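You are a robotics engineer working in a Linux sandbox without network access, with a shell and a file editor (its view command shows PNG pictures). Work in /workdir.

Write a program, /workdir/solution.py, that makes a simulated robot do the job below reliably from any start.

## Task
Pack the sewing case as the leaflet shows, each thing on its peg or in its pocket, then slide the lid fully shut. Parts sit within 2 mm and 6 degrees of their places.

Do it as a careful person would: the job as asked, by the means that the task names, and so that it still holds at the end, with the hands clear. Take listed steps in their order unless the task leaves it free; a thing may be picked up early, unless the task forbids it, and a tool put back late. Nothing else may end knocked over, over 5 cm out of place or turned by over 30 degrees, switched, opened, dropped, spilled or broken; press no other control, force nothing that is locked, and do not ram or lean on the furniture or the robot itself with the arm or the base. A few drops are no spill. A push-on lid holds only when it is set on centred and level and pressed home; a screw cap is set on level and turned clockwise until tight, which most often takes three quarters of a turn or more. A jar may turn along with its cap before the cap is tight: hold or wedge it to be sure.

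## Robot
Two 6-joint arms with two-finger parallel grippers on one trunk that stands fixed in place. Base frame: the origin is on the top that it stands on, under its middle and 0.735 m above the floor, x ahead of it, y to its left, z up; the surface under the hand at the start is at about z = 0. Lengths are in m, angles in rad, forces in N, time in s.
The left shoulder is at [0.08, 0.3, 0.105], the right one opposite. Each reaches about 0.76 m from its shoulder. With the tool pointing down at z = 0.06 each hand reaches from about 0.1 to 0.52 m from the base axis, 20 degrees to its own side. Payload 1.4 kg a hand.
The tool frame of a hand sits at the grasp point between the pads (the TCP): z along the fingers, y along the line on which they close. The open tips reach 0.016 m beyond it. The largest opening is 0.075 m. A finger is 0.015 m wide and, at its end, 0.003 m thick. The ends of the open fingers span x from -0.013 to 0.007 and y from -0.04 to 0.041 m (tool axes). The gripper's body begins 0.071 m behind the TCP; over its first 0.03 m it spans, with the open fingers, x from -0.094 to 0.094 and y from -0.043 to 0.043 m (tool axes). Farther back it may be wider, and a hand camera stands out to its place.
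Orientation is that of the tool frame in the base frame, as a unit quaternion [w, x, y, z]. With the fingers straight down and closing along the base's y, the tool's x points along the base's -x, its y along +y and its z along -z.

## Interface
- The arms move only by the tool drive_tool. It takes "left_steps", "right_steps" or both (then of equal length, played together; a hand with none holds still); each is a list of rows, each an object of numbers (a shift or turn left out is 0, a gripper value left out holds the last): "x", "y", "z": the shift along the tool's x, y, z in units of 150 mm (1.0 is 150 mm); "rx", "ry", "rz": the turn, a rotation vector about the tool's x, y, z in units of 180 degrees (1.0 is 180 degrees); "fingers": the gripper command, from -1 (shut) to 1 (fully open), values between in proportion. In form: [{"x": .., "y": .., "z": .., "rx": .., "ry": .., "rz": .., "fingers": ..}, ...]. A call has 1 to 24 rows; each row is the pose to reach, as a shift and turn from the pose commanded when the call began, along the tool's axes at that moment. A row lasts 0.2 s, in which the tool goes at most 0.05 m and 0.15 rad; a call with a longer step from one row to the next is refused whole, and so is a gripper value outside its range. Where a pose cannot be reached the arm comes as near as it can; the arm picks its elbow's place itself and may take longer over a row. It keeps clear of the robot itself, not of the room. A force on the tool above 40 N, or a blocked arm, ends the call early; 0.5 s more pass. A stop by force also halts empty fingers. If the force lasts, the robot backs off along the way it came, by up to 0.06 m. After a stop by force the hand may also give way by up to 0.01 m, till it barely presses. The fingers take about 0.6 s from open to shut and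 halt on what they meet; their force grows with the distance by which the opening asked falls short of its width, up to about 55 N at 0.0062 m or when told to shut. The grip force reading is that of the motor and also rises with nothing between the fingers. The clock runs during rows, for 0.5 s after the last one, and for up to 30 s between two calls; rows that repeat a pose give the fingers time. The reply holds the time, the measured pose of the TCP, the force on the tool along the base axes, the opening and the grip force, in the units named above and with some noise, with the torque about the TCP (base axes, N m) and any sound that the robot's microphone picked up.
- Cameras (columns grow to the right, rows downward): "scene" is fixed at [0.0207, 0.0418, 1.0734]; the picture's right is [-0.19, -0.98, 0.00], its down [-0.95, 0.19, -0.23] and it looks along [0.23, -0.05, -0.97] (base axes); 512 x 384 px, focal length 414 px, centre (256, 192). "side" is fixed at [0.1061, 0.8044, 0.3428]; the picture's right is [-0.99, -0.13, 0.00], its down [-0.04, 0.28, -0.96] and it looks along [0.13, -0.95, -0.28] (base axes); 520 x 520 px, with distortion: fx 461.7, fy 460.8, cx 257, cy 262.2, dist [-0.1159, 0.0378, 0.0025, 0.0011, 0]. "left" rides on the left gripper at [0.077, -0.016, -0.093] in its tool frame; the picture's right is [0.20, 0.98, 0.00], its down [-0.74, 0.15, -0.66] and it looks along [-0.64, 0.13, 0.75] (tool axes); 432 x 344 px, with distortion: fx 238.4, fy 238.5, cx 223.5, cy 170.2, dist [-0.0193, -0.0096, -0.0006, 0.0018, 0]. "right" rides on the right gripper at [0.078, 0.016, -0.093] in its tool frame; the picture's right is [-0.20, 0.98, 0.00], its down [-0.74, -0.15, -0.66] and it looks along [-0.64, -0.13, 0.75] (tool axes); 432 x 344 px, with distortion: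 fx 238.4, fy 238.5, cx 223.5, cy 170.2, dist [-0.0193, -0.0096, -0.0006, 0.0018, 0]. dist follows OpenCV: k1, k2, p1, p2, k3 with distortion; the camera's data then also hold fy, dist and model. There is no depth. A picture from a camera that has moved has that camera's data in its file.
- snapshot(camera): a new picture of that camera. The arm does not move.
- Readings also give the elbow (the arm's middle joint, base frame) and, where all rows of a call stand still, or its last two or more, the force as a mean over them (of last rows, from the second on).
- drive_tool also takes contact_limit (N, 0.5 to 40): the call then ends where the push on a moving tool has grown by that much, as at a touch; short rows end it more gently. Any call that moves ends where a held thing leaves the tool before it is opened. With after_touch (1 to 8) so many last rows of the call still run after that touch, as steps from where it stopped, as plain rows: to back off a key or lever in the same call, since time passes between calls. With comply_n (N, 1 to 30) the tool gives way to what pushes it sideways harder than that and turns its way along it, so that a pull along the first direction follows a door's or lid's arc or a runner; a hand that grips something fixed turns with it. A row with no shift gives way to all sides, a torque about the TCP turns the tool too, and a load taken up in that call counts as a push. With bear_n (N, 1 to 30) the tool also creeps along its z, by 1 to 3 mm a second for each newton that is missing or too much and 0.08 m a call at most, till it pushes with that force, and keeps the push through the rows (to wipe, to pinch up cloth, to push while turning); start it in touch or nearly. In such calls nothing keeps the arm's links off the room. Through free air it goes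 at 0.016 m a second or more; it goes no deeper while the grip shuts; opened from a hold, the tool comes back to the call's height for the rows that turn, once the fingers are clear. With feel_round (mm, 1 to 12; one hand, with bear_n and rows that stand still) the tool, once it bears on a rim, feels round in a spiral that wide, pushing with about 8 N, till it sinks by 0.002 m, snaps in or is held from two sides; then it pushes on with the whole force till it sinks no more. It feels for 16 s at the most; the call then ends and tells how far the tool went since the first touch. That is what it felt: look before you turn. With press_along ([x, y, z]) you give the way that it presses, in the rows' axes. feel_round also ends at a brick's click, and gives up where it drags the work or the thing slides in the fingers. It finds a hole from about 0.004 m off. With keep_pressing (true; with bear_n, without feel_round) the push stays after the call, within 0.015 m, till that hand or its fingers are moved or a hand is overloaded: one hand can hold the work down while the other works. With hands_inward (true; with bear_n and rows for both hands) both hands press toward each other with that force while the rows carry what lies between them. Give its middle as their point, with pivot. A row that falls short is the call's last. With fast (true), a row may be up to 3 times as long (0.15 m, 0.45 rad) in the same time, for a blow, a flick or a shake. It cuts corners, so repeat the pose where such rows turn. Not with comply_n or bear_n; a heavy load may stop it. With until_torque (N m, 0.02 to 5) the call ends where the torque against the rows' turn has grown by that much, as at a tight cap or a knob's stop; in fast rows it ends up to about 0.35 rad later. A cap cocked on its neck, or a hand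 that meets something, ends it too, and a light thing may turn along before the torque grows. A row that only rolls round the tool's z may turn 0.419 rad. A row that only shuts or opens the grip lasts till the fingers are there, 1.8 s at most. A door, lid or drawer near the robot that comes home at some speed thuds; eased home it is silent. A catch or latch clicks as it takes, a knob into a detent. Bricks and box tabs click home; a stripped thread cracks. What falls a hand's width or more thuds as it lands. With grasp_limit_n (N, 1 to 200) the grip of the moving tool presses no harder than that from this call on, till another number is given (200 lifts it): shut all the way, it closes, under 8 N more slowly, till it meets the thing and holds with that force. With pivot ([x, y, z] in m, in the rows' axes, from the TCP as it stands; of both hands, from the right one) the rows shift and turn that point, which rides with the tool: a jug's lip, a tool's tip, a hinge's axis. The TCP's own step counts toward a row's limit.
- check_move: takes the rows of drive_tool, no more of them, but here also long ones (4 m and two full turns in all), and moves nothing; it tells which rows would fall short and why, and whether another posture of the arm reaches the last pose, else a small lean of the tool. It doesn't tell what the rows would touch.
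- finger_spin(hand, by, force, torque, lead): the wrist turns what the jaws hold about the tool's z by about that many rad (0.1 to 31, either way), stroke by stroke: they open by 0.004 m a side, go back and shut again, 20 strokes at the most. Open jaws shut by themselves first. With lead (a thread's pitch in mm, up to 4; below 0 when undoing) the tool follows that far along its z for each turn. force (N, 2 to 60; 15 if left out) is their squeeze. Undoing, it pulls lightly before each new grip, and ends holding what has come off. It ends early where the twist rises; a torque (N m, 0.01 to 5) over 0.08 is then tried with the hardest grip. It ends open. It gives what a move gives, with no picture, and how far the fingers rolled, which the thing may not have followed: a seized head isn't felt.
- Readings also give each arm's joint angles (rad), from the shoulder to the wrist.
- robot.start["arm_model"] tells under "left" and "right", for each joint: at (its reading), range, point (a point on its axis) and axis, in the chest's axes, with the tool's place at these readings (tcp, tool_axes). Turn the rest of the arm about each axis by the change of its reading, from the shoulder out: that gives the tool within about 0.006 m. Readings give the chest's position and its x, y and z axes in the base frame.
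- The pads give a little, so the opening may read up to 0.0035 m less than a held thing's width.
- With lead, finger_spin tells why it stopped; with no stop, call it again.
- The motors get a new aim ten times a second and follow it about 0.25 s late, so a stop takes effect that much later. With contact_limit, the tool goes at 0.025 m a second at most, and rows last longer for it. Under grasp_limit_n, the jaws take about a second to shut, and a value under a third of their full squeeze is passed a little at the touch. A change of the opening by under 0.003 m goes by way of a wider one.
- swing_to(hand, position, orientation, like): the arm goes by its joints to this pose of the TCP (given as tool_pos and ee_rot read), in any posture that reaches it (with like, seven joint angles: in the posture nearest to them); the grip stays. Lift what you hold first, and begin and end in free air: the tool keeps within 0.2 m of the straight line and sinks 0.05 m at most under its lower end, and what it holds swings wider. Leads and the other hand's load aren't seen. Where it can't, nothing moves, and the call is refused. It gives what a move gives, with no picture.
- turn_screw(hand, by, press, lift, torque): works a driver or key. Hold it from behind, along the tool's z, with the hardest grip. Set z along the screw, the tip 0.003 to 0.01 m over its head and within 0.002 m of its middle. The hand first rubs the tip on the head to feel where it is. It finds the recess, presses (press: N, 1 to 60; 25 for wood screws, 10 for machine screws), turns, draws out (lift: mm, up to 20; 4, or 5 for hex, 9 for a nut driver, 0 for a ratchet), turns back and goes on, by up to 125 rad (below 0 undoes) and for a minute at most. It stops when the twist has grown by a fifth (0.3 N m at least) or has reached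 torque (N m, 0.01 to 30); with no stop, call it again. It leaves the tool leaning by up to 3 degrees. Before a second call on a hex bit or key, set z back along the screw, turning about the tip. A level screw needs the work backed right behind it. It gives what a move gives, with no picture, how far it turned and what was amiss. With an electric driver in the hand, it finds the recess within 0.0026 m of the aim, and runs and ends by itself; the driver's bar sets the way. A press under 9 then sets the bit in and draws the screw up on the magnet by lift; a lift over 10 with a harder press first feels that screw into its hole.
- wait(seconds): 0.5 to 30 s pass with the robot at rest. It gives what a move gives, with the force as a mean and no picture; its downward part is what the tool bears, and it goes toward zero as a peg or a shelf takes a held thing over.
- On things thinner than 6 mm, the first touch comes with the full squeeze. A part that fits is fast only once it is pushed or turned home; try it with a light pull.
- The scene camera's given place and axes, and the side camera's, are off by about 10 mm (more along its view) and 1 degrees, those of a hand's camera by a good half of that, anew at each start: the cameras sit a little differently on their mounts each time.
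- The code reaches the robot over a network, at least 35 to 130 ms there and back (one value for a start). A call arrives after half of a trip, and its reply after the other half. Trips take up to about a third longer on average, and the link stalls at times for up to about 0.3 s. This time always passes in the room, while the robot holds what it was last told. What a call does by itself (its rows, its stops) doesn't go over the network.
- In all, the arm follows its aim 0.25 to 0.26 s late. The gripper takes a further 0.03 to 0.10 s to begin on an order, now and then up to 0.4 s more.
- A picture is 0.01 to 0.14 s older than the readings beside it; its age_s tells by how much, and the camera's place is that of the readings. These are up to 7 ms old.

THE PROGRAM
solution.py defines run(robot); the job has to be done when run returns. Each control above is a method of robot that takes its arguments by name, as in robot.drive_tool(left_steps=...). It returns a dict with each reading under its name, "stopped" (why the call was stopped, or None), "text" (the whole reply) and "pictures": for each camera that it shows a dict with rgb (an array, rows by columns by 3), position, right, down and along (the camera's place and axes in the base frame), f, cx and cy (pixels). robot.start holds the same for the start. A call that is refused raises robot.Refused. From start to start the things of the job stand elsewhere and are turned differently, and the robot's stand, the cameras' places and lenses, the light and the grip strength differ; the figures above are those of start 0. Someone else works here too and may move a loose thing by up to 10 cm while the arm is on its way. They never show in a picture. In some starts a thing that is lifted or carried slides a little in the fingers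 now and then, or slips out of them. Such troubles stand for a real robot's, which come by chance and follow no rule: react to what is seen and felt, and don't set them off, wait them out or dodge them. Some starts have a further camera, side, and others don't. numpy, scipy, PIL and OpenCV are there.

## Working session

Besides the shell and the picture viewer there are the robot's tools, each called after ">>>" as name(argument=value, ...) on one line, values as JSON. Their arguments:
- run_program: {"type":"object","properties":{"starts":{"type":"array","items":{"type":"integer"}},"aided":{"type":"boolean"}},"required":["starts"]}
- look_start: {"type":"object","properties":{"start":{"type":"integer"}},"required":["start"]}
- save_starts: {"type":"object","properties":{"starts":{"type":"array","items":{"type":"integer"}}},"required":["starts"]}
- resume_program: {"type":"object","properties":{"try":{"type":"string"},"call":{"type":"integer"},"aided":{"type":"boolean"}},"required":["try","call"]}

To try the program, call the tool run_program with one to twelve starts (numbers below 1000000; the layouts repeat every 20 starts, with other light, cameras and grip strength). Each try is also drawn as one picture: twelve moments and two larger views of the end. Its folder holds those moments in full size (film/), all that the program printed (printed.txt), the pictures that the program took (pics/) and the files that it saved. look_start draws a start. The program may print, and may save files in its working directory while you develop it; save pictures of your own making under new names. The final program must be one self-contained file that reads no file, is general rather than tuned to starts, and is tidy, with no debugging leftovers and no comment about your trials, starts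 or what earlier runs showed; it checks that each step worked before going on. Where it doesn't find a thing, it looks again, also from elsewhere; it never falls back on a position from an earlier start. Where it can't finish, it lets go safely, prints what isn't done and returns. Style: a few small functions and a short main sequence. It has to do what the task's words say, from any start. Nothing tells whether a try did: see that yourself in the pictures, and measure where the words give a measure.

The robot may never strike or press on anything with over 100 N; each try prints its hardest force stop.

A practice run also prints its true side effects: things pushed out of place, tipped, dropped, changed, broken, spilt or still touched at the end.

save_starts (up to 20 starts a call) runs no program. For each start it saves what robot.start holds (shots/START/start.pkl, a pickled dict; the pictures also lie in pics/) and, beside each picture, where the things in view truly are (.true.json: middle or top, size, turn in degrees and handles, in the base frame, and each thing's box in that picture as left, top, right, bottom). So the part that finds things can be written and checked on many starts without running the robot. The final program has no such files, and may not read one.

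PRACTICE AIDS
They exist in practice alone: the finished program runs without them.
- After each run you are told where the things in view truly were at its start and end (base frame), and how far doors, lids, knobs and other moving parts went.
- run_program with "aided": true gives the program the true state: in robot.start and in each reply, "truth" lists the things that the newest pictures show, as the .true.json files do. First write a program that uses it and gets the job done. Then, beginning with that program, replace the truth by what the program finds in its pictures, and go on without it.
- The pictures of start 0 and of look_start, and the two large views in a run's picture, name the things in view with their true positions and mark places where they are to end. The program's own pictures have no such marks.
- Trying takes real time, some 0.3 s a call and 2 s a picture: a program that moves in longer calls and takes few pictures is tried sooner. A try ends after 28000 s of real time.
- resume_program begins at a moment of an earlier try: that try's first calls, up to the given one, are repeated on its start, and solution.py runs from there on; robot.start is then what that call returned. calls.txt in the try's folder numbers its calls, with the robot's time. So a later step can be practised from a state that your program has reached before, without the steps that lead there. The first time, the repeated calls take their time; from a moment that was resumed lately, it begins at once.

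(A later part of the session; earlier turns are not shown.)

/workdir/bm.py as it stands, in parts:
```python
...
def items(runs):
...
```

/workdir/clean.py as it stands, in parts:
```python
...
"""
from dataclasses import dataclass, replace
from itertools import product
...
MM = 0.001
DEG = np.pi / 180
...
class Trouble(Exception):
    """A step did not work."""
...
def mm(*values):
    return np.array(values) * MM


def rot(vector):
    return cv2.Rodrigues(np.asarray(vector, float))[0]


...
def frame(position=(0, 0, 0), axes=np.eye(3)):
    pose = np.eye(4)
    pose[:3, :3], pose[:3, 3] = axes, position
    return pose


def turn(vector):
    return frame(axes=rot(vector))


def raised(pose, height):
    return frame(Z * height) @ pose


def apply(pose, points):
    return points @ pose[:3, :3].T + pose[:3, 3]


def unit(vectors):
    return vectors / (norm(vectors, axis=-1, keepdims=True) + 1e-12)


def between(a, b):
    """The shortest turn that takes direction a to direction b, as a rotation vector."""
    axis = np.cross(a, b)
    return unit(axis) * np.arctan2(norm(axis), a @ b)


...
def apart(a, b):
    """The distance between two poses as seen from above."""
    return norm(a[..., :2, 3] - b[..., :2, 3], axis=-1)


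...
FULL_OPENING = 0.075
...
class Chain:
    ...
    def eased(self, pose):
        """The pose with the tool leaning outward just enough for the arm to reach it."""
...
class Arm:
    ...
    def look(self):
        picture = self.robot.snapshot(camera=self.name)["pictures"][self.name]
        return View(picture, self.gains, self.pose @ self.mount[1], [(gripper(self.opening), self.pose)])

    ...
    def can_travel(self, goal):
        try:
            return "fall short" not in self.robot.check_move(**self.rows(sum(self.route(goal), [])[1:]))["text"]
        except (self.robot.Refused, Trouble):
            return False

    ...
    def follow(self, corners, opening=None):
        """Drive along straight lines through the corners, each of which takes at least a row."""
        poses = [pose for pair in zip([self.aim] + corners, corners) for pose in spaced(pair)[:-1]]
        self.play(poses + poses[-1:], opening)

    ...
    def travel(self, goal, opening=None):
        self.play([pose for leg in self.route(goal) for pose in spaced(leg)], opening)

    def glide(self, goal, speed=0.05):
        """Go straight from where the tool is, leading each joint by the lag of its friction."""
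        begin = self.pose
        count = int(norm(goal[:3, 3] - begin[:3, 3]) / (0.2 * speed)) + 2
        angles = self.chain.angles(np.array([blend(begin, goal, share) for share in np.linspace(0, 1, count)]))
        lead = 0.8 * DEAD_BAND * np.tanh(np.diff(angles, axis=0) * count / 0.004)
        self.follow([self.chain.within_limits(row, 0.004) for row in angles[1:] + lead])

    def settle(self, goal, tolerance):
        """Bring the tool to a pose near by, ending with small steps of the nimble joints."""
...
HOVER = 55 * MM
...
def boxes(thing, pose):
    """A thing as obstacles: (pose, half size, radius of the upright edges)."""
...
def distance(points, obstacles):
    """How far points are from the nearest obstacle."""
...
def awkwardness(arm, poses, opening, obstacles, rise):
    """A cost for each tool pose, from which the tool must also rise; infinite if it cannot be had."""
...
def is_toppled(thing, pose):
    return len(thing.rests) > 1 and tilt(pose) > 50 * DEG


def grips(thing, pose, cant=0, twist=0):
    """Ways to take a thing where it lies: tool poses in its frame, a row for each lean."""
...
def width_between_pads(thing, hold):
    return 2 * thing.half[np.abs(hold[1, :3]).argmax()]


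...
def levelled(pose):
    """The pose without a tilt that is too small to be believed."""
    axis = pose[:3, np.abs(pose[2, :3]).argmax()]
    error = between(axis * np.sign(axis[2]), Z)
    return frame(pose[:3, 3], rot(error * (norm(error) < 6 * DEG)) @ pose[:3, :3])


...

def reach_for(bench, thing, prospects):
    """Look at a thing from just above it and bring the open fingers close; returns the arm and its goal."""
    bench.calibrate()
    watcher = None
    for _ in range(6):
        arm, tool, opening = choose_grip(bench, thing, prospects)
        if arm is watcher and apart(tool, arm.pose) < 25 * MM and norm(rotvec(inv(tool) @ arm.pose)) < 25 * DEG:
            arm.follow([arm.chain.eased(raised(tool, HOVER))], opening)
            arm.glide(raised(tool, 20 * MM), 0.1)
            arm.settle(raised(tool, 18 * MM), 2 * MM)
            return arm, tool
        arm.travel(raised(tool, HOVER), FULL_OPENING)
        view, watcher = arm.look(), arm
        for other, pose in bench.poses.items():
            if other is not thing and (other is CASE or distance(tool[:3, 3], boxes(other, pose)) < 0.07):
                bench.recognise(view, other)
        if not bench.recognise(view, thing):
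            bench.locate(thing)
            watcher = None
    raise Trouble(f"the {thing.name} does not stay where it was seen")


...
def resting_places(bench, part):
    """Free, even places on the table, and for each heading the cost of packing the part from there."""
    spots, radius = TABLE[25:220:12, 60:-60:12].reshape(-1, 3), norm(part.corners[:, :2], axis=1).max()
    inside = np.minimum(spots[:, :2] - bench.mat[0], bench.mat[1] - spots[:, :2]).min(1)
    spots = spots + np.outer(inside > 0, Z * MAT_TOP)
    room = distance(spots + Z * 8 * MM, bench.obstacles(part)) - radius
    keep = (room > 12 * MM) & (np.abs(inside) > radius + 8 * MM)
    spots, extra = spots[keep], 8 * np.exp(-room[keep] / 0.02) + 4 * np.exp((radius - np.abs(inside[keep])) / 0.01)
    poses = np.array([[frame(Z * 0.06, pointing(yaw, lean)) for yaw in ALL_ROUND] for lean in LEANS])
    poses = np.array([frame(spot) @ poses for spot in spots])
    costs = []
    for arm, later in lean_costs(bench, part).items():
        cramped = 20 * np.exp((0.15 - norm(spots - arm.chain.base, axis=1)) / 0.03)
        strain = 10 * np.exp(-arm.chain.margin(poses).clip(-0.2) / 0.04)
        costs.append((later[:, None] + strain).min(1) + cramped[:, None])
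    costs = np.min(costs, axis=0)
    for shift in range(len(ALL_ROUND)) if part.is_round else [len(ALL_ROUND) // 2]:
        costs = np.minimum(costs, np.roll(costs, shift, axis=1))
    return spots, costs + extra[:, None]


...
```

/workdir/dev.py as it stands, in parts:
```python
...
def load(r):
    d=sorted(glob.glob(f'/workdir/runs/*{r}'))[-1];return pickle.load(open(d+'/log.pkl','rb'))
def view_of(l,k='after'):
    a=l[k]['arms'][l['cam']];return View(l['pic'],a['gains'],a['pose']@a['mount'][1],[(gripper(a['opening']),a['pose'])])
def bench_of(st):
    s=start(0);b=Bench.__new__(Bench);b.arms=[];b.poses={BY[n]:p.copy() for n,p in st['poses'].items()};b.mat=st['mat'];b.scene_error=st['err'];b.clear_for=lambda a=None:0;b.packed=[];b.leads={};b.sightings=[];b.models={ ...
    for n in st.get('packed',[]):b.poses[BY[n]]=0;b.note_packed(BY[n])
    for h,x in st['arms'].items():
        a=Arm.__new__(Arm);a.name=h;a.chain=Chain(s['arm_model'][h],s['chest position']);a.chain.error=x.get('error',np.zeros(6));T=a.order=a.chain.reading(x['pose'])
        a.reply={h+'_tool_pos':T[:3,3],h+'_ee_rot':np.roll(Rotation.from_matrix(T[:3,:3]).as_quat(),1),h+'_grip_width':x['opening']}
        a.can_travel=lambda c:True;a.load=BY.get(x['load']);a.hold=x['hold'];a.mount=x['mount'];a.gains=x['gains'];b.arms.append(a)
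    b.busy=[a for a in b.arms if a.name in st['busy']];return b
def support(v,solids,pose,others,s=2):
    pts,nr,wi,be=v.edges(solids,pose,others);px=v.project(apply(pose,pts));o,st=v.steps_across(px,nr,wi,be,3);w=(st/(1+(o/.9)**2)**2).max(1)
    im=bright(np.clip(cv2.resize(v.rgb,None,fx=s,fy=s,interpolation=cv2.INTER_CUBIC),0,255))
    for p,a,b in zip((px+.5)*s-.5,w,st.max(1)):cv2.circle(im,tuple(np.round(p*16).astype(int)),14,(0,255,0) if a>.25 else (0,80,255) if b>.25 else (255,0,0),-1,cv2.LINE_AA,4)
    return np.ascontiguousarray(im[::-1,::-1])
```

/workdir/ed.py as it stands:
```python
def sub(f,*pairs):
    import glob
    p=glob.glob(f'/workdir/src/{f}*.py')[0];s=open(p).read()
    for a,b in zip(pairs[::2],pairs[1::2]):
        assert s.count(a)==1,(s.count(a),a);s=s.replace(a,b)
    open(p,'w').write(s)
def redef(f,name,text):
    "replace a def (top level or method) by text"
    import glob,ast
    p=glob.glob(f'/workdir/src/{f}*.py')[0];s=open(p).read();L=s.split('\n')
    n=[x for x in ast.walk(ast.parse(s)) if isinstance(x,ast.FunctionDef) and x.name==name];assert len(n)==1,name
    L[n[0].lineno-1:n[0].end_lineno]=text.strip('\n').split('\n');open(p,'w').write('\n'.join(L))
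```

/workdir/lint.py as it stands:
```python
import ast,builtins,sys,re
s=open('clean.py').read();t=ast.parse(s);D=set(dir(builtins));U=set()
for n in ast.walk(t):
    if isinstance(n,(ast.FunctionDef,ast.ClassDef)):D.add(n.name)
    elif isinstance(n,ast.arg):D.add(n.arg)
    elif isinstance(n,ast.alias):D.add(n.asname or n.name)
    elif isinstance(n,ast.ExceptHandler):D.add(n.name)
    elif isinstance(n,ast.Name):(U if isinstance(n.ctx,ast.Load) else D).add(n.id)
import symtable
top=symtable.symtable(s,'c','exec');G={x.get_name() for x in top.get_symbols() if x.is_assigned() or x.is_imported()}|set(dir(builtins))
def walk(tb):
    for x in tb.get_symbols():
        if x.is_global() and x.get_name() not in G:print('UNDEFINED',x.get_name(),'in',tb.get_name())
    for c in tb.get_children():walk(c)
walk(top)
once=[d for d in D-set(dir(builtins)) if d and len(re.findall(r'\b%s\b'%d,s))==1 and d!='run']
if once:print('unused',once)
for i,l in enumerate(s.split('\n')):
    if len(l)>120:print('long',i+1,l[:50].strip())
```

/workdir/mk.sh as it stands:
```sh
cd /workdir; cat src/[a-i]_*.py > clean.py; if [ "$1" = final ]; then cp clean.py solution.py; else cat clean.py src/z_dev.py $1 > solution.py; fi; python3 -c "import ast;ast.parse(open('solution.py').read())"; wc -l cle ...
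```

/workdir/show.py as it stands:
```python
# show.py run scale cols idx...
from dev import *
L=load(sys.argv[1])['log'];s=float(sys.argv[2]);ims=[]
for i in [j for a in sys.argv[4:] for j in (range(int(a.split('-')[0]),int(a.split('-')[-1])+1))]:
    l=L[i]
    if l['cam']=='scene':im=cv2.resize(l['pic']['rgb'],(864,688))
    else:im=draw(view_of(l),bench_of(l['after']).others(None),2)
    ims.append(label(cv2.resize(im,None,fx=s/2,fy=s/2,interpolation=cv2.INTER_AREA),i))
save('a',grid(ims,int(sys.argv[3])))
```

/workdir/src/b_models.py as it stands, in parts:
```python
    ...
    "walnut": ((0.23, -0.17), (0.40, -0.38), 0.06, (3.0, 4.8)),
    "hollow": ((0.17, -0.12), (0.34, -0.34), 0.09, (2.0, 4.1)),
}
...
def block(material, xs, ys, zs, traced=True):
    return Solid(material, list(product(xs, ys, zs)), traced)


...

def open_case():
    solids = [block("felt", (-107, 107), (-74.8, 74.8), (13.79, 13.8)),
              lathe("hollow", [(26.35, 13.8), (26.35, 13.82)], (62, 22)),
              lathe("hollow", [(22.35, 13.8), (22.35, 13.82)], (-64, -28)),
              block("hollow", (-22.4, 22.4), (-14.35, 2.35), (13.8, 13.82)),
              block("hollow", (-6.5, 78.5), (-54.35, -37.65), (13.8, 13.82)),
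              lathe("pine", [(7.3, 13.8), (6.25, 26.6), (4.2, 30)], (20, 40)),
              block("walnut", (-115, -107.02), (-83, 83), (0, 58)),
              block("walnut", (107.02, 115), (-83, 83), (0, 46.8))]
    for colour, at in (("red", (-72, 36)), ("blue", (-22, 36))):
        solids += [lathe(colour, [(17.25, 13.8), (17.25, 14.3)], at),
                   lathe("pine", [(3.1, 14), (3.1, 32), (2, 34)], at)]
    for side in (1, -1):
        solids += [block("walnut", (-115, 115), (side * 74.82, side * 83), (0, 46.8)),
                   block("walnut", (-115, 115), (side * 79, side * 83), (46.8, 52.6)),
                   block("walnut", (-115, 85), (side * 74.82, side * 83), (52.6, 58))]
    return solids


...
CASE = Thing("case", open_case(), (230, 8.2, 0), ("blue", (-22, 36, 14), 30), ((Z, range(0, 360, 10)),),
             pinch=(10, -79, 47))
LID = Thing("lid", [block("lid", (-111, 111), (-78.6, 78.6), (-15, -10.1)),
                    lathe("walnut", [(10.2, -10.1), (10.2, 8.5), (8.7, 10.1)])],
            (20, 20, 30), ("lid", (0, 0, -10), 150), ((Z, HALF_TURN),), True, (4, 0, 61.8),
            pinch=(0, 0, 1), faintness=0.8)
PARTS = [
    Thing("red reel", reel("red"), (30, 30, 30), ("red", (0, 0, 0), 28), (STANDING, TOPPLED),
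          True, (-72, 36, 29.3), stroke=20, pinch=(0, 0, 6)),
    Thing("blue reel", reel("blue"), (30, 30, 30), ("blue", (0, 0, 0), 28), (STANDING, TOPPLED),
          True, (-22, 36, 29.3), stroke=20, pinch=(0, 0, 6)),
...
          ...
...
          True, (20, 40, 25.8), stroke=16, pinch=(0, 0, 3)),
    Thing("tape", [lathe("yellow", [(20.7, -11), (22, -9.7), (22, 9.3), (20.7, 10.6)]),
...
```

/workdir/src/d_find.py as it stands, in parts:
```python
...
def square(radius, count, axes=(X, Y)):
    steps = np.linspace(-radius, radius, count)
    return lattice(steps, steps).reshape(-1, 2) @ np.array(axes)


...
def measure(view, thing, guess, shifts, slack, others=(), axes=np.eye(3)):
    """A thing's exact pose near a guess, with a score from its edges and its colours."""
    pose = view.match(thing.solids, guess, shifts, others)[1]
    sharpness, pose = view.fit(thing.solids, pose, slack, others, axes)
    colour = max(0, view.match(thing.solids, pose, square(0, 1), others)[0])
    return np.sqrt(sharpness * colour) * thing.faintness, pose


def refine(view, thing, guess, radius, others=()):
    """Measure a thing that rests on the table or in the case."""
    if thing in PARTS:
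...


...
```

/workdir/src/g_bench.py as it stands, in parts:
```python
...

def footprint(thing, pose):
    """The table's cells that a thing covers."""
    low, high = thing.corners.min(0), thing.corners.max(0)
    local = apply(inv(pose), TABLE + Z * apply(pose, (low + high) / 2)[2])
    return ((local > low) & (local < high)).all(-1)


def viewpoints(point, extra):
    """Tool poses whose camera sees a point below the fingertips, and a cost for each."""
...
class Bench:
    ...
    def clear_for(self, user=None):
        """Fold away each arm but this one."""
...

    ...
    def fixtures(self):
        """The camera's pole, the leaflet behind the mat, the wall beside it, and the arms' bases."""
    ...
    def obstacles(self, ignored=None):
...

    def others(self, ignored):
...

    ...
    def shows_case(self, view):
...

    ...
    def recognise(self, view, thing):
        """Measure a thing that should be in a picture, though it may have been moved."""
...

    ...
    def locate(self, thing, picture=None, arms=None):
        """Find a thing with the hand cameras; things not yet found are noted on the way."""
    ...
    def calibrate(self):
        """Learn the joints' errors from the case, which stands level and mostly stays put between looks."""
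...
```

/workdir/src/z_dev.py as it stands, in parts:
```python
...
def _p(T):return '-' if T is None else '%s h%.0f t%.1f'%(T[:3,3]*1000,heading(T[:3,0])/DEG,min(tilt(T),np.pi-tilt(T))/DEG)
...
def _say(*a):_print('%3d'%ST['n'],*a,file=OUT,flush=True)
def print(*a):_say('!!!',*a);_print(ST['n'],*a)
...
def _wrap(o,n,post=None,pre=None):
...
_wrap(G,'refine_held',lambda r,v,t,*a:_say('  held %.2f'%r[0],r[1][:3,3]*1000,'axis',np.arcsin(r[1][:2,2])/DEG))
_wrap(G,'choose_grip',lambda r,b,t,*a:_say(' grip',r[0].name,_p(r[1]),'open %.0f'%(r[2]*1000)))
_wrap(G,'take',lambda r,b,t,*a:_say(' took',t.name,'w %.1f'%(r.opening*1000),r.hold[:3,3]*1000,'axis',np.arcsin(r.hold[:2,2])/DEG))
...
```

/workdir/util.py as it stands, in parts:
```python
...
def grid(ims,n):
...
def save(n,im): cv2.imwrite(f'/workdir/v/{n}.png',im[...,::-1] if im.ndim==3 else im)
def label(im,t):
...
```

```bash
cd /workdir && export OMP_NUM_THREADS=1; sed -i 's/"band": .*/"band": ((-0.04, 0.15), (-0.38, 0.50), 0.07, (3.2, 5.1)),/' src/b_models.py
cat > t.py <<'E'
from ed import *
sub('b_','stroke=16, pinch=(0, 0, 3))','stroke=16, pinch=(0, 0, 3), faintness=1.15)')
sub('h_','''    spots, extra = spots[keep], 8 * np.exp(-room[keep] / 0.02) + 4 * np.exp((radius - np.abs(inside[keep])) / 0.01)
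''','''    extra = 8 * np.exp(-room / 0.02) + 4 * np.exp((radius - np.abs(inside)) / 0.01) + 3 * (inside < 0)
    spots, extra = spots[keep], extra[keep]
''')
E
python3 t.py; awk '/===== wax/{p=1} p' runs/022_start5/trace.txt | head -70; grep -i wax runs/022_start5/*.txt | grep -v trace | head
```

```text
179 ===== wax cpu 48
179 cal [-1.4  1.9 -1.6  4.  -1.  -0.9] [ 0.9  0.2  0.4 -0.3  0.2 -0.8] [354.8  16.    6.8] h-105 t0.1
182  grip right [132.  221.6  29. ] h-125 t35.4 open 25
185 pic 31 right
185   spot wax True 0.68 [131.1 221.2  24.9] h51 t17.1
207  grip left [131.6 217.6  37.7] h146 t27.2 open 56
209 pic 32 left
209   spot wax True 0.82 [126.9 215.6  20.1] h50 t4.6
238  grip left [129.3 213.6  33.6] h140 t20.0 open 56
240 pic 33 left
240   spot wax True 0.85 [127.9 216.4  21.4] h51 t12.1
283  grip left [128.6 213.2  34.6] h144 t23.3 open 56
285 pic 34 left
285   spot wax True 0.83 [127.7 215.6  19.8] h49 t7.0
325  grip left [129.9 213.8  33. ] h139 t23.0 open 56
327 pic 35 left
327   spot wax True 0.84 [126.5 215.4  21.2] h50 t6.4
365  grip left [128.6 213.2  34.4] h140 t23.7 open 56
367 pic 36 left
367   spot wax True 0.83 [126.5 215.   20.2] h49 t7.1
367 !!! Trying again: the wax does not stay where it was seen
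367 locate case
370 pic 37 left
370   track case True 0.61 [354.6  14.7   7.2] h-105 t0.1
370 locate wax
375 pic 38 scene
378 pic 39 left
378   track case True 0.64 [356.7   7.6   8.6] h-106 t0.3
378   spot wax True 0.74 [130.5 212.2  17.8] h49 t11.7
378 cal [-1.4  1.6 -1.1  3.8 -1.  -0.7] [ 1.   0.1  0.4 -0.3  0.2 -0.8] [356.7   9.2   6.9] h-106 t0.2
415  grip left [132.5 210.1  29.4] h-133 t14.5 open 25
417 pic 40 left
417   spot wax True 0.79 [126.  217.7  23.7] h52 t16.0
438  grip left [126.8 214.3  36.5] h146 t26.9 open 56
440 pic 41 left
440   spot wax True 0.81 [125.9 217.1  19.5] h50 t4.0
461  grip left [128.3 215.2  33. ] h140 t20.0 open 56
463 pic 42 left
463   spot wax True 0.84 [125.8 217.   21.2] h50 t9.8
488  grip left [127.1 214.5  34.4] h142 t21.8 open 56
490 pic 43 left
490   spot wax True 0.84 [125.8 216.4  20. ] h49 t7.5
522  grip left [128.3 215.   33.3] h138 t22.9 open 56
524 pic 44 left
524   spot wax True 0.88 [125.5 217.   20.8] h50 t8.1
554  grip left [127.1 214.2  34. ] h142 t23.9 open 56
556 pic 45 left
556   spot wax True 0.84 [125.8 216.8  19.8] h50 t6.4
556 !!! Trying again: the wax does not stay where it was seen
556 locate case
559 pic 46 left
559   track case True 0.60 [354.4  15.9   6.5] h-105 t0.1
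559 locate wax
563 pic 47 left
563   track case True 0.65 [357.1   9.5   7.6] h-106 t0.3
563   spot wax True 0.75 [129.3 212.2  16.5] h49 t10.5
563 cal [-1.4  1.5 -1.   3.8 -1.  -0.5] [ 1.1  0.1  0.5 -0.3  0.2 -0.9] [357.4  10.4   7.1] h-106 t0.3
597  grip left [131.7 210.4  28.1] h-133 t15.4 open 25
599 pic 48 left
599   spot wax True 0.80 [125.4 217.8  23. ] h52 t15.7
619  grip left [126.2 214.4  35.9] h146 t27.2 open 56
621 pic 49 left
621   spot wax True 0.83 [125.7 217.7  19.1] h50 t4.6
642  grip left [128.  215.8  32.5] h140 t20.0 open 56
644 pic 50 left
644   spot wax True 0.84 [125.6 217.2  21. ] h51 t10.1
668  grip left [126.8 214.5  34.3] h143 t22.6 open 56
670 pic 51 left
670   spot wax True 0.84 [125.5 216.6  19.8] h49 t7.4
700  grip left [127.8 215.   33. ] h139 t22.8 open 56
runs/022_start5/printed.txt:367 Trying again: the wax does not stay where it was seen
runs/022_start5/printed.txt:556 Trying again: the wax does not stay where it was seen
runs/022_start5/printed.txt:735 Trying again: the wax does not stay where it was seen
runs/022_start5/printed.txt:906 Trying again: the wax does not stay where it was seen
runs/022_start5/printed.txt:1084 Trying again: the wax does not stay where it was seen
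runs/022_start5/printed.txt:1263 Trying again: the wax does not stay where it was seen
runs/022_start5/printed.txt:1448 Trying again: the wax does not stay where it was seen
runs/022_start5/printed.txt:1606 Trying again: the wax does not stay where it was seen
runs/022_start5/printed.txt:1782 Trying again: the wax does not stay where it was seen
runs/022_start5/printed.txt:1956 Trying again: the wax does not stay where it was seen
```

```bash
cd /workdir && export OMP_NUM_THREADS=1; grep -n "band\|faintness=1.15" src/b_models.py; grep -n "inside < 0" src/h_job.py; python3 show.py 022_start5 1 3 31 32 33 38 39 40; sed -n '186,192p;205,212p' runs/022_start5/calls.txt | cut -c1-260
```

```text
13:    "band": ((-0.04, 0.15), (-0.38, 0.50), 0.07, (3.2, 5.1)),
135:    Thing("thimble", [lathe("china", [(10.1, -12), (9.75, -7.6)]), lathe("band", [(9.78, -7.6), (9.5, -4)]),
137:          (20, 20, 24), ("band", (0, 0, -6), 10), (STANDING, TOPPLED),
138:          True, (20, 40, 25.8), stroke=16, pinch=(0, 0, 3), faintness=1.15),
123:    extra = 8 * np.exp(-room / 0.02) + 4 * np.exp((radius - np.abs(inside)) / 0.01) + 3 * (inside < 0)
186 313.0 s drive_tool
187 314.4 s drive_tool
188 314.6 s check_move
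189 316.6 s drive_tool
190 316.8 s check_move
191 316.9 s check_move
192 319.0 s drive_tool
205 324.7 s check_move
206 324.8 s check_move
207 325.1 s check_move
208 329.8 s drive_tool
209 329.9 s snapshot
210 336.2 s drive_tool
211 336.3 s check_move
212 338.4 s drive_tool
```

View /workdir/v/a.png

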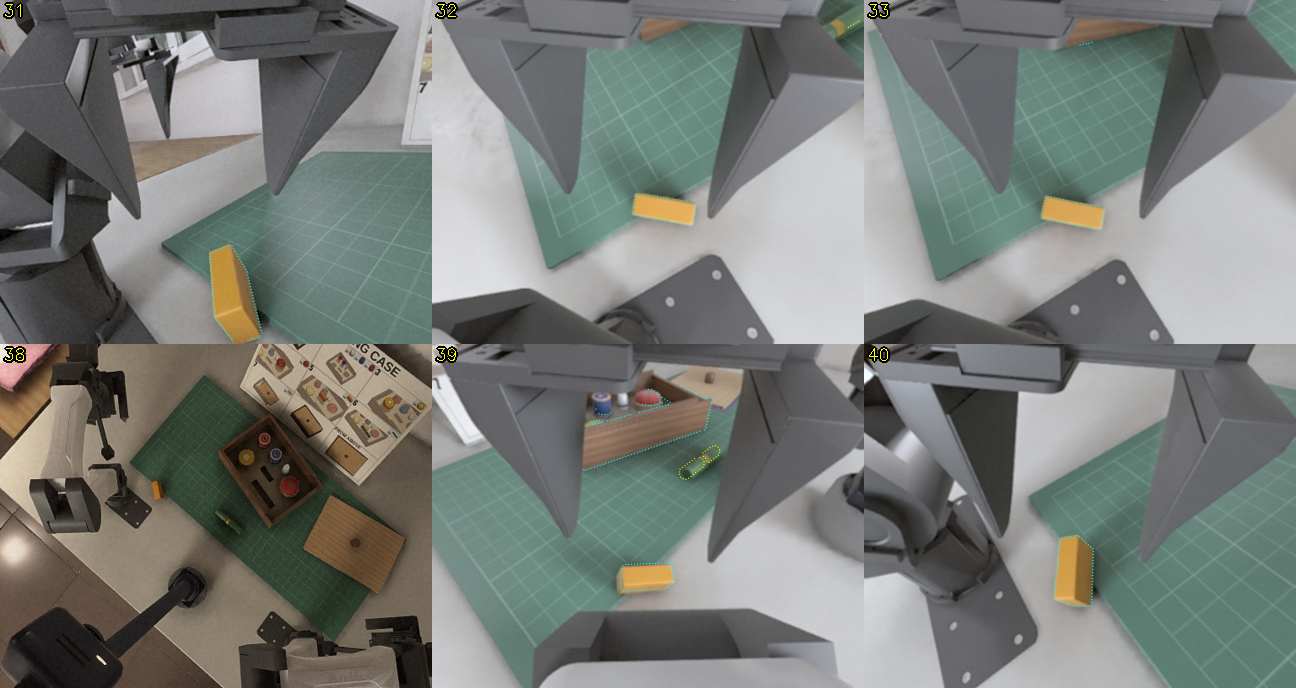

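```bash
cd /workdir && export OMP_NUM_THREADS=1; cat > t.py <<'E'
from ed import *
redef('h_','choose_grip','''
def grip_options(bench, thing, prospects):
    """Ways to take a thing: cost, arm, tool pose and opening."""
    pose = levelled(bench.poses[thing])
    if thing.is_round and thing is not LID and not is_toppled(thing, pose):
        pose = frame(pose[:3, 3], rot(between(Z, pose[:3, 2])))
    later, options = prospects(bench, thing, grips(thing, pose)), []
    for (extra, spare, cant, twist), arm in product(STYLES if thing in PARTS else STYLES[:1], bench.arms):
        poses = pose @ grips(thing, pose, cant, twist)
        opening = width_between_pads(thing, inv(poses[0, 0]) @ pose) + spare * MM
        if opening < FULL_OPENING:
            cost = extra + later[arm] + awkwardness(arm, poses, opening, bench.obstacles(thing), 25 * MM)
            options += [Option(cost[index], arm, poses[index], opening) for index in zip(*np.nonzero(cost < np.inf))]
    return options
''')
redef('h_','reach_for','''
def inspect(bench, arm, thing):
    """Measure a thing, its neighbours and the case in the hand's picture; returns whether the thing is there."""
    view = arm.look()
    for other, pose in bench.poses.items():
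        if other is not thing and (other is CASE or distance(bench.poses[thing][:3, 3], boxes(other, pose)) < 0.07):
            bench.recognise(view, other)
    return bench.recognise(view, thing)


def reach_for(bench, thing, prospects):
    """Look at a thing from just above it and bring the open fingers close; returns the arm and its goal."""
    bench.calibrate()
    for attempt in range(6):
        plan = bench.cheapest(grip_options(bench, thing, prospects))
        if not plan:
            raise Trouble(f"no hand can take the {thing.name}")
        arm = plan.arm
        arm.travel(raised(plan.tool, HOVER), FULL_OPENING)
        if not inspect(bench, arm, thing):
            bench.locate(thing)
            continue
        grip = bench.cheapest([way for way in grip_options(bench, thing, prospects)
                               if way.arm is arm and way.cost < plan.cost + 2 + attempt
                               and apart(way.tool, plan.tool) < 25 * MM and norm(way.tool - plan.tool) < 0.6])
        if grip:
            arm.follow([arm.chain.eased(raised(grip.tool, HOVER))], grip.opening)
            arm.glide(raised(grip.tool, 20 * MM), 0.1)
            arm.settle(raised(grip.tool, 18 * MM), 2 * MM)
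            return arm, grip.tool
    raise Trouble(f"the {thing.name} does not stay where it was seen")
''')
sub('h_','"""Ways to take a thing: cost, arm, tool pose and opening."""','"""All ways in which either arm could take a thing."""')
redef('g_','look_at','''
    def cheapest(self, options):
        """The cheapest option that its arm can get to, with the other arm out of the way; else None."""
        for option in sorted(options, key=first)[:60]:
            self.clear_for(option.arm)
            if option.arm.can_travel(raised(option.tool, -4 * MM)):
                return option
        return None

    def look_at(self, point, extra=0.0, arms=None):
        """Take a hand's picture of a point on the table."""
        poses, costs = viewpoints(point, extra)
        options = []
        for arm in arms or self.arms:
            eyes = (poses @ arm.mount[1])[:, :3, 3]
            sight = point + unit(eyes - point)[:, None] * np.arange(0.03, 0.12, 0.005)[:, None]
            hidden = distance(sight, boxes(CASE, self.poses[CASE])).min(1) < 5 * MM
            cost = costs + 5 * hidden + awkwardness(arm, poses, FULL_OPENING, self.fixtures(), 10 * MM)
            options += [Option(cost[k] - 0.5 * (arm in self.busy), arm, poses[k]) for k in np.flatnonzero(cost < np.inf)]
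        best = self.cheapest(options)
        if not best:
            raise Trouble("no hand can look there")
        best.arm.travel(best.tool, best.opening)
        return best.arm.look()
''')
sub('g_','''def footprint(''','''Option = namedtuple("Option", "cost arm tool opening", defaults=[FULL_OPENING])


def footprint(''')
sub('a_','from dataclasses','from collections import namedtuple\nfrom dataclasses')
sub('z_','''_wrap(G,'choose_grip',lambda r,b,t,*a:_say(' grip',r[0].name,_p(r[1]),'open %.0f'%(r[2]*1000)))''','''_wrap(Bench,'cheapest',lambda r,b,o:_say(' no option of',len(o)) if not r else r.opening<.075 and _say(' grip',r.arm.name,_p(r.tool),'open %.0f cost %.1f'%(r.opening*1000,r.cost)))''')
E
python3 t.py; sh mk.sh; awk '/===== lid/{p=1} p' runs/022_start39/trace.txt | head -40
```

```text
1571 clean.py
long 1043 options += [Option(cost[k] - 0.5 * (ar
241 ===== lid cpu 61
241 cal [ 1.6 -0.1  0.3 -3.3 -0.6  1.1] [-3.   1.  -0.4  3.2 -0.8 -0.3] [360.  -41.8   7.8] h-91 t0.1
244  grip right [ 372.6 -338.5   31.9] h-138 t20.0 open 36
246 pic 40 right
246   track case False 0.38 [360.  -41.8   7.8] h-91 t0.1
246   spot case False 0.36 [360.  -41.8   7.8] h-91 t0.1
246   track case False 0.38 [360.  -41.8   7.8] h-91 t0.1
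246   track lid True 0.55 [ 365.8 -342.6   20. ] h87 t0.5
247  grip right [ 363.5 -344.7   29.5] h-138 t20.0 open 36
253    settle 3 [-0.3  0.3 -0.3]
254  took lid w 20.8 [ 0.2 -0.4  9.7] axis [-19.6  -0.3]
257 pic 41 right
257   held 0.43 [ 1.1 -0.6  8.9] axis [-20.   -0.2]
257   track case False 0.37 [360.  -41.8   7.8] h-91 t0.1
257   spot case False 0.40 [360.  -41.8   7.8] h-91 t0.1
257   track case False 0.37 [360.  -41.8   7.8] h-91 t0.1
257 !!! Trying again: the case is not where it was
263 locate case
266 pic 42 right
266   track case False 0.51 [360.  -41.8   7.8] h-91 t0.1
266   spot case True 0.51 [357.4 -42.2   6.1] h-91 t0.1
266 locate lid
269 pic 43 right
269   spot lid True 0.66 [ 364.1 -341.9   20.9] h87 t1.1
269 cal [ 1.6 -0.1  0.3 -3.3 -0.6  1.1] [-3.   1.  -0.4  3.1 -0.8 -0.4] [357.5 -42.4   6.1] h-91 t0.1
270  grip right [ 361.8 -344.    30.4] h-138 t20.0 open 36
272 pic 44 right
272   track case False 0.35 [357.5 -42.4   6.1] h-91 t0.1
272   spot case False 0.35 [357.5 -42.4   6.1] h-91 t0.1
272   track case False 0.35 [357.5 -42.4   6.1] h-91 t0.1
272   track lid True 0.55 [ 363.2 -342.4   20.2] h87 t0.5
273  grip right [ 360.9 -344.5   29.7] h-138 t20.0 open 36
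276    settle 1 [-0.4  0.5 -0.3]
277  took lid w 21.1 [ 0.3 -0.7  9.6] axis [-19.9   0.1]
280 pic 45 right
280   held 0.44 [-0.3 -0.2  8.4] axis [-20.3   0.3]
280   track case False 0.36 [357.5 -42.4   6.1] h-91 t0.1
280   spot case False 0.39 [357.5 -42.4   6.1] h-91 t0.1
280   track case False 0.36 [357.5 -42.4   6.1] h-91 t0.1
280 !!! Trying again: the case is not where it was
```

```bash
cd /workdir && export OMP_NUM_THREADS=1; cat > t.py <<'E'
from ed import *
sub('g_','''            cost = costs + 5 * hidden + awkwardness(arm, poses, FULL_OPENING, self.fixtures(), 10 * MM)
            options += [Option(cost[k] - 0.5 * (arm in self.busy), arm, poses[k]) for k in np.flatnonzero(cost < np.inf)]
''','''            cost = costs + 5 * hidden - 0.5 * (arm in self.busy)
            cost += awkwardness(arm, poses, FULL_OPENING, self.fixtures(), 10 * MM)
            options += [Option(cost[k], arm, poses[k]) for k in np.flatnonzero(cost < np.inf)]
''')
E
python3 t.py; cat > t.py <<'E'
from dev import *
ims=[]
for r,i in [('022_start39',40),('022_start39',41),('022_start39',42),('022_start39',45)]:
    l=load(r)['log'][i];v=view_of(l);b=bench_of(l['after'])
    s,T=refine(v,b.models[CASE],b.poses[CASE],.02,b.others(CASE))
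    ims.append(label(support(v,b.models[CASE].solids,T,b.others(CASE),2),'%d %.2f'%(i,s)))
save('a',grid(ims,2))
E
python3 t.py
```

```text
(no output)
```

View /workdir/v/a.png

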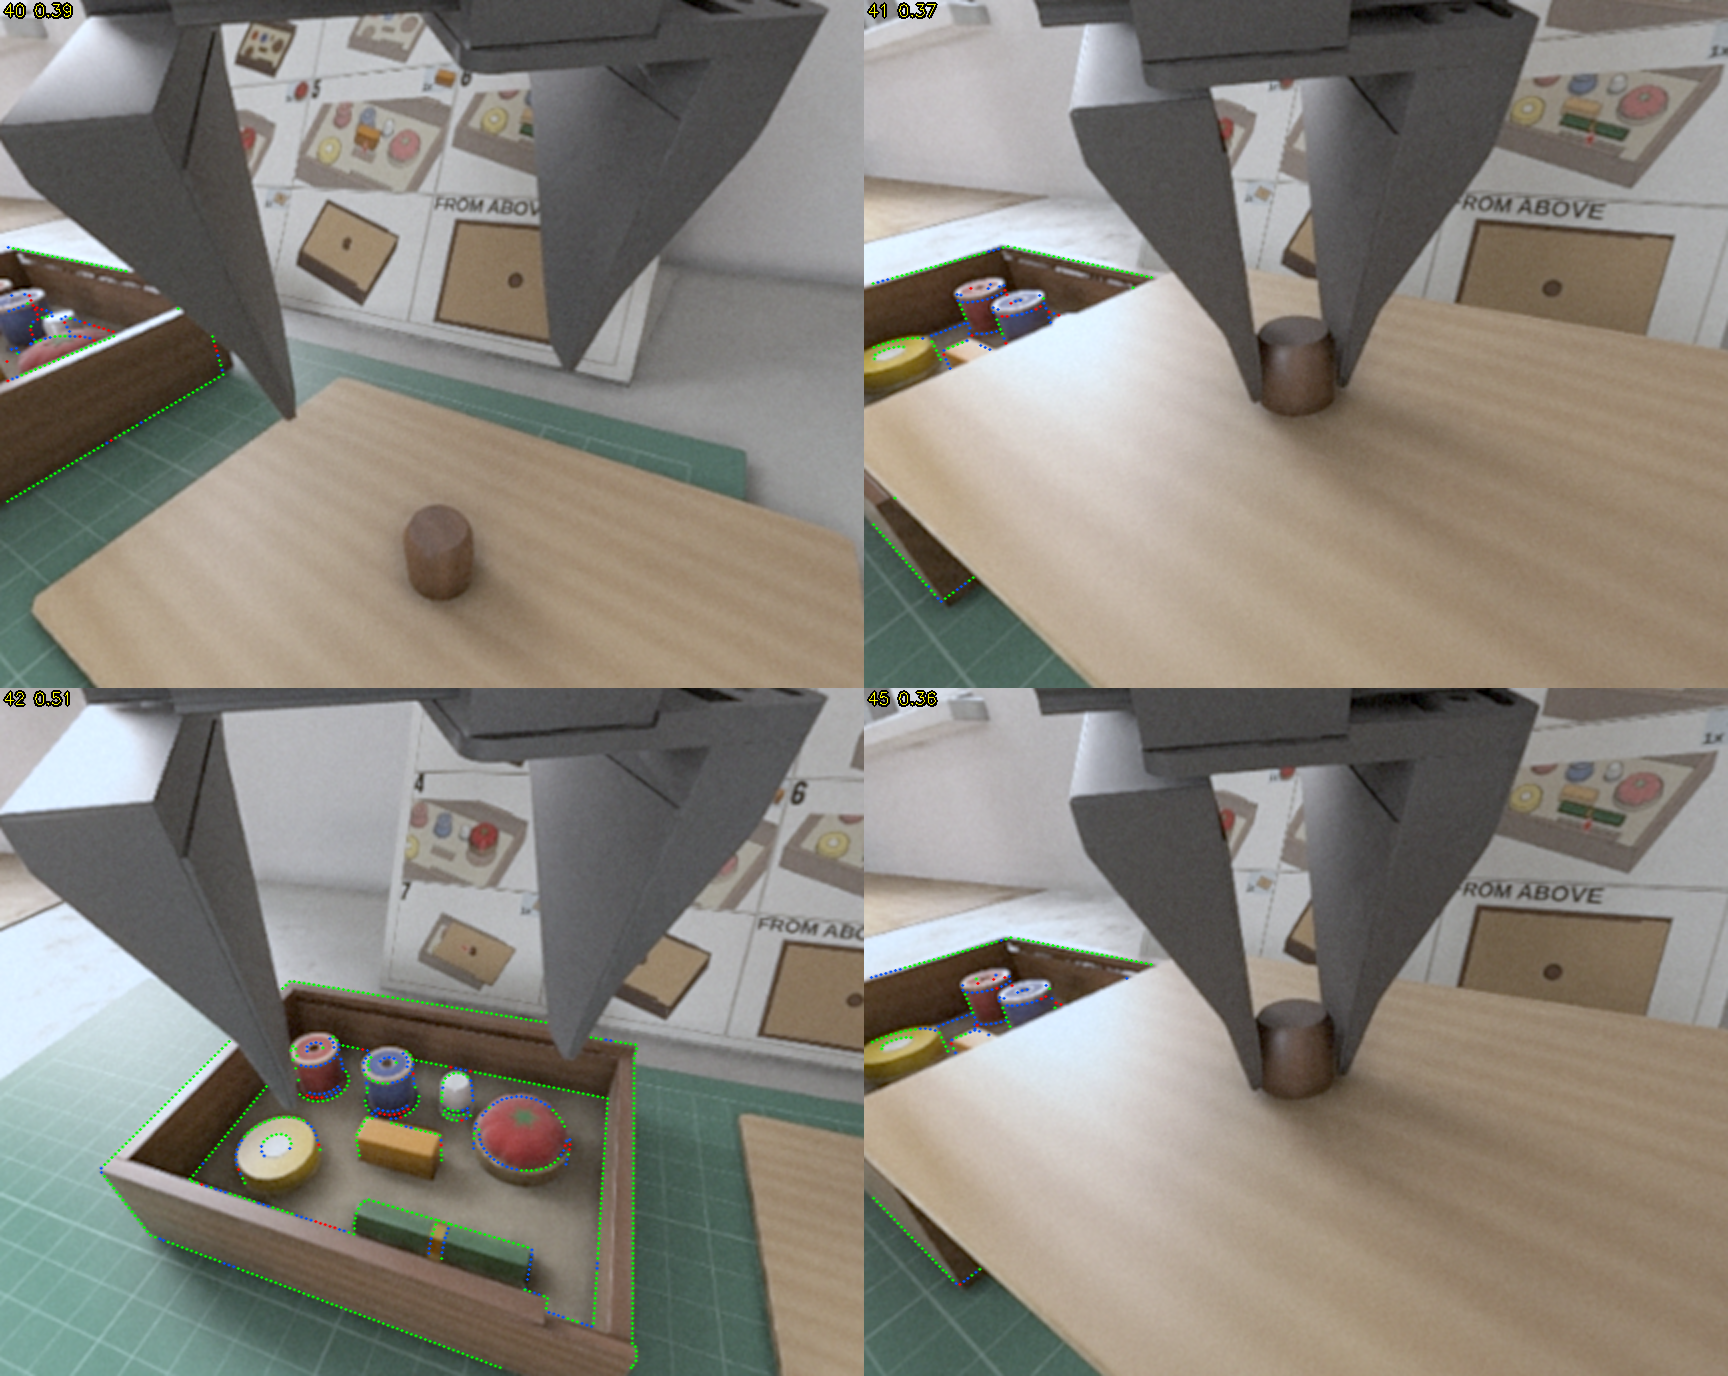

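```bash
cd /workdir && export OMP_NUM_THREADS=1; cat > cb.py <<'E'
# case benchmark: scores on logged pictures; lid-vs-case error where the lid is held
from dev import *
from multiprocessing import Pool
np.set_printoptions(precision=1,suppress=True,linewidth=200)
def job(r):
  L=load(r)['log'];R=[];S=[];ref=None;seen=[];D=[]
  for i,l in enumerate(L):
    if l['cam']=='scene':continue
    if 'reach_for' in l['why'] and len(l['before']['packed'])==7 and ref is None:ref=l['before']['poses']['case']
    b=bench_of(l['after']);a=l['after']['arms'][l['cam']]
    if a['load']=='lid' and len(R)<8 and l['truth']:
        t=l['truth'];c=t['wooden sewing case'];d=t['sliding lid'];v=view_of(l)
        tr=rot(Z*c['yaw']*DEG).T@(np.array(d['centre'])-c['centre'])*1000+[0,0,29]
        sc,T=measure(v,b.models[CASE],ref,square(0,1),(10,10,2,.5,.5,1),b.others(CASE))
        R.append([*(apply(inv(T)@b.poses[LID],mm(0,0,-2.4))*1000-tr),sc*100])
    elif a['load']!='lid' and len(S)<14 and not any(norm(q-a['pose'])<.15 for q in seen) and 'case' in l['before']['poses'] and not np.allclose(l['before']['poses']['case'],b.poses[CASE]):
        v=view_of(l)
        if b.shows_case(v):
            seen.append(a['pose']);s,T=refine(v,b.models[CASE],frame(mm(6,-5,2))@b.poses[CASE],.02,b.others(CASE));S.append(s*100);D.append(norm((T-b.poses[CASE])[:3,3])*1000)
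  R=np.array(R);o=r+(' open %d min %.0f med %.0f diff med %.1f max %.1f'%(len(S),min(S),np.median(S),np.median(D),max(D)) if S else '')
  if len(R):o+=' | lid %d %s %s min %.0f'%(len(R),R.mean(0),R.std(0)[:3],R[:,3].min())
  return o
with Pool(2) as p:print(*p.map(job,sys.argv[1:],1),sep='\n')
E
R="014_start20 019_start20 021_start9 021_start19 022_start39 022_start17 022_start14 022_start5 022_start7 022_start28"; python3 cb.py $R
cat > t.py <<'E'
from ed import *
sub('b_','''    "hollow":''','''    "varnish": ((0, 0.02), (0.36, -0.32), 0.06, (4.2, 5.7)),
    "hollow":''','''              block("walnut", (-115, -107.02), (-83, 83), (0, 58)),
              block("walnut", (107.02, 115), (-83, 83), (0, 46.8))]''','''              *wall((-115, -107.02), (-83, 83), (0, 58)), *wall((107.02, 115), (-83, 83), (0, 46.8))]''',
'''                   block("walnut", (-115, 85), (side * 74.82, side * 83), (52.6, 58))]''','''                   *wall((-115, 85), (side * 74.82, side * 83), (52.6, 58))]''',
'''def open_case():''','''def wall(xs, ys, zs):
    """Dark wood with a top that may glare."""
    return [block("walnut", xs, ys, zs), block("varnish", xs, ys, (zs[1], zs[1] + 0.02))]


def open_case():''')
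E
python3 t.py; python3 cb.py $R
```

```text
014_start20 open 1 min 20 med 20 diff med 17.0 max 17.0 | lid 4 [-0.1 -0.6 -0.3 45. ] [2.  1.  0.6] min 42
019_start20 | lid 8 [ 1.7 -0.4 -1.1 45.1] [0.4 0.7 0.6] min 43
021_start9 open 13 min 49 med 65 diff med 0.0 max 0.4 | lid 5 [ 2.3  0.3 -1.1 47.1] [0.4 0.9 0.4] min 45
021_start19 open 12 min 54 med 65 diff med 0.0 max 0.7 | lid 8 [ 2.8 -3.2 -0.1 43.2] [0.6 0.7 0.3] min 42
022_start39 open 12 min 42 med 61 diff med 0.0 max 1.2 | lid 8 [ 8.6 -1.8  4.4 31.2] [3.3 1.  0.8] min 28
022_start17 open 14 min 45 med 59 diff med 0.0 max 2.1 | lid 5 [-202.4 -211.2   -1.1   11.8] [11.1 13.3  1.6] min 10
022_start14 open 12 min 54 med 65 diff med 0.0 max 0.1 | lid 8 [ 2.1 -0.3 -0.8 46.7] [1.  0.8 0.9] min 44
022_start5 open 13 min 53 med 63 diff med 0.0 max 1.5
022_start7 open 13 min 53 med 67 diff med 0.1 max 0.7
022_start28 open 10 min 54 med 64 diff med 0.0 max 0.7
014_start20 open 1 min 21 med 21 diff med 6.2 max 6.2 | lid 4 [-0.6 -0.6 -0.2 44.6] [2.2 1.1 0.4] min 42
019_start20 | lid 8 [-0.6  0.1 -0.3 41.3] [2.1 1.2 0.7] min 38
021_start9 open 13 min 46 med 60 diff med 0.2 max 1.4 | lid 5 [ 1.1  0.6 -0.1 46.6] [1.3 0.7 0.5] min 45
021_start19 open 12 min 53 med 61 diff med 0.2 max 0.7 | lid 8 [ 2.6 -3.1  0.5 42.7] [0.6 0.8 0.6] min 41
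022_start39 open 12 min 37 med 60 diff med 0.2 max 1.7 | lid 8 [ 1.9 -1.1 -0.  33.6] [0.6 0.3 0.4] min 32
022_start17 open 14 min 45 med 58 diff med 0.1 max 2.0 | lid 5 [-202.4 -219.4   -1.9    9.3] [11.  12.7  1.7] min 7
022_start14 open 12 min 52 med 59 diff med 0.1 max 0.7 | lid 8 [ 1.5 -0.2 -0.1 46. ] [1.  0.7 0.5] min 43
022_start5 open 13 min 50 med 59 diff med 0.2 max 0.8
022_start7 open 13 min 52 med 62 diff med 0.2 max 7.3
022_start28 open 10 min 49 med 60 diff med 0.1 max 5.0
```

```bash
cd /workdir && export OMP_NUM_THREADS=1; cat > t.py <<'E'
from ed import *
sub('b_','pinch=(10, -79, 47))','pinch=(10, -79, 47), faintness=1.1)')
from dev import *
rng=np.random.default_rng(0)
for r in ['022_start39','022_start14','021_start9']:
    L=load(r)['log'];ref=None;out=[]
    for i,l in enumerate(L):
        if l['cam']=='scene':continue
        if 'reach_for' in l['why'] and len(l['before']['packed'])==7 and ref is None:ref=l['before']['poses']['case']
        if l['after']['arms'][l['cam']]['load']=='lid':
            v=view_of(l);b=bench_of(l['after']);m=lambda g:measure(v,b.models[CASE],g,square(0,1),(10,10,2,.5,.5,1),b.others(CASE));s0,T0=m(ref)
            for k in range(40):
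                s,T=m(frame(rot(Z*rng.uniform(0,7))@X*rng.uniform(.01,.1))@ref@turn(Z*rng.normal()*.1*(k%2)));out.append((round(s,2),round(norm((T-T0)[:3,3])*1000)))
            break
    print(r,'%.2f'%s0,[(float(a),b) for a,b in sorted(out)[::-1][:10]])
ims=[]
for r in ['022_start7','022_start28']:
  for i,l in enumerate(load(r)['log'][:40]):
    if l['cam']=='scene':continue
    b=bench_of(l['after'])
    if 'case' in l['before']['poses'] and not np.allclose(l['before']['poses']['case'],b.poses[CASE]):
        v=view_of(l)
        if b.shows_case(v):
            s,T=refine(v,b.models[CASE],frame(mm(6,-5,2))@b.poses[CASE],.02,b.others(CASE))
            if norm((T-b.poses[CASE])[:3,3])>.004:print(r,i,s,(T-b.poses[CASE])[:3,3]*1000,T[2,3]);ims.append(support(v,b.models[CASE].solids,T,b.others(CASE)))
save('a',grid(ims[:2],2))
E
python3 t.py
```

```text
022_start39 0.37 [(0.37, 0), (0.35, 1), (0.35, 1), (0.34, 0), (0.31, 0), (0.29, 4), (0.2, 37), (0.19, 36), (0.19, 36), (0.14, 29)]
022_start14 0.52 [(0.51, 2), (0.51, 2), (0.51, 1), (0.49, 2), (0.48, 3), (0.48, 0), (0.47, 2), (0.45, 4), (0.39, 8), (0.38, 4)]
021_start9 0.54 [(0.54, 0), (0.53, 0), (0.53, 0), (0.52, 1), (0.5, 2), (0.49, 2), (0.48, 3), (0.33, 10), (0.33, 9), (0.21, 32)]
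022_start7 5 0.5669458226629118 [-6.175 -1.368  3.644] 0.001681004458952077
022_start28 4 0.6549607686116585 [ 3.347  3.053 -2.169] 0.0021653389620426536
```

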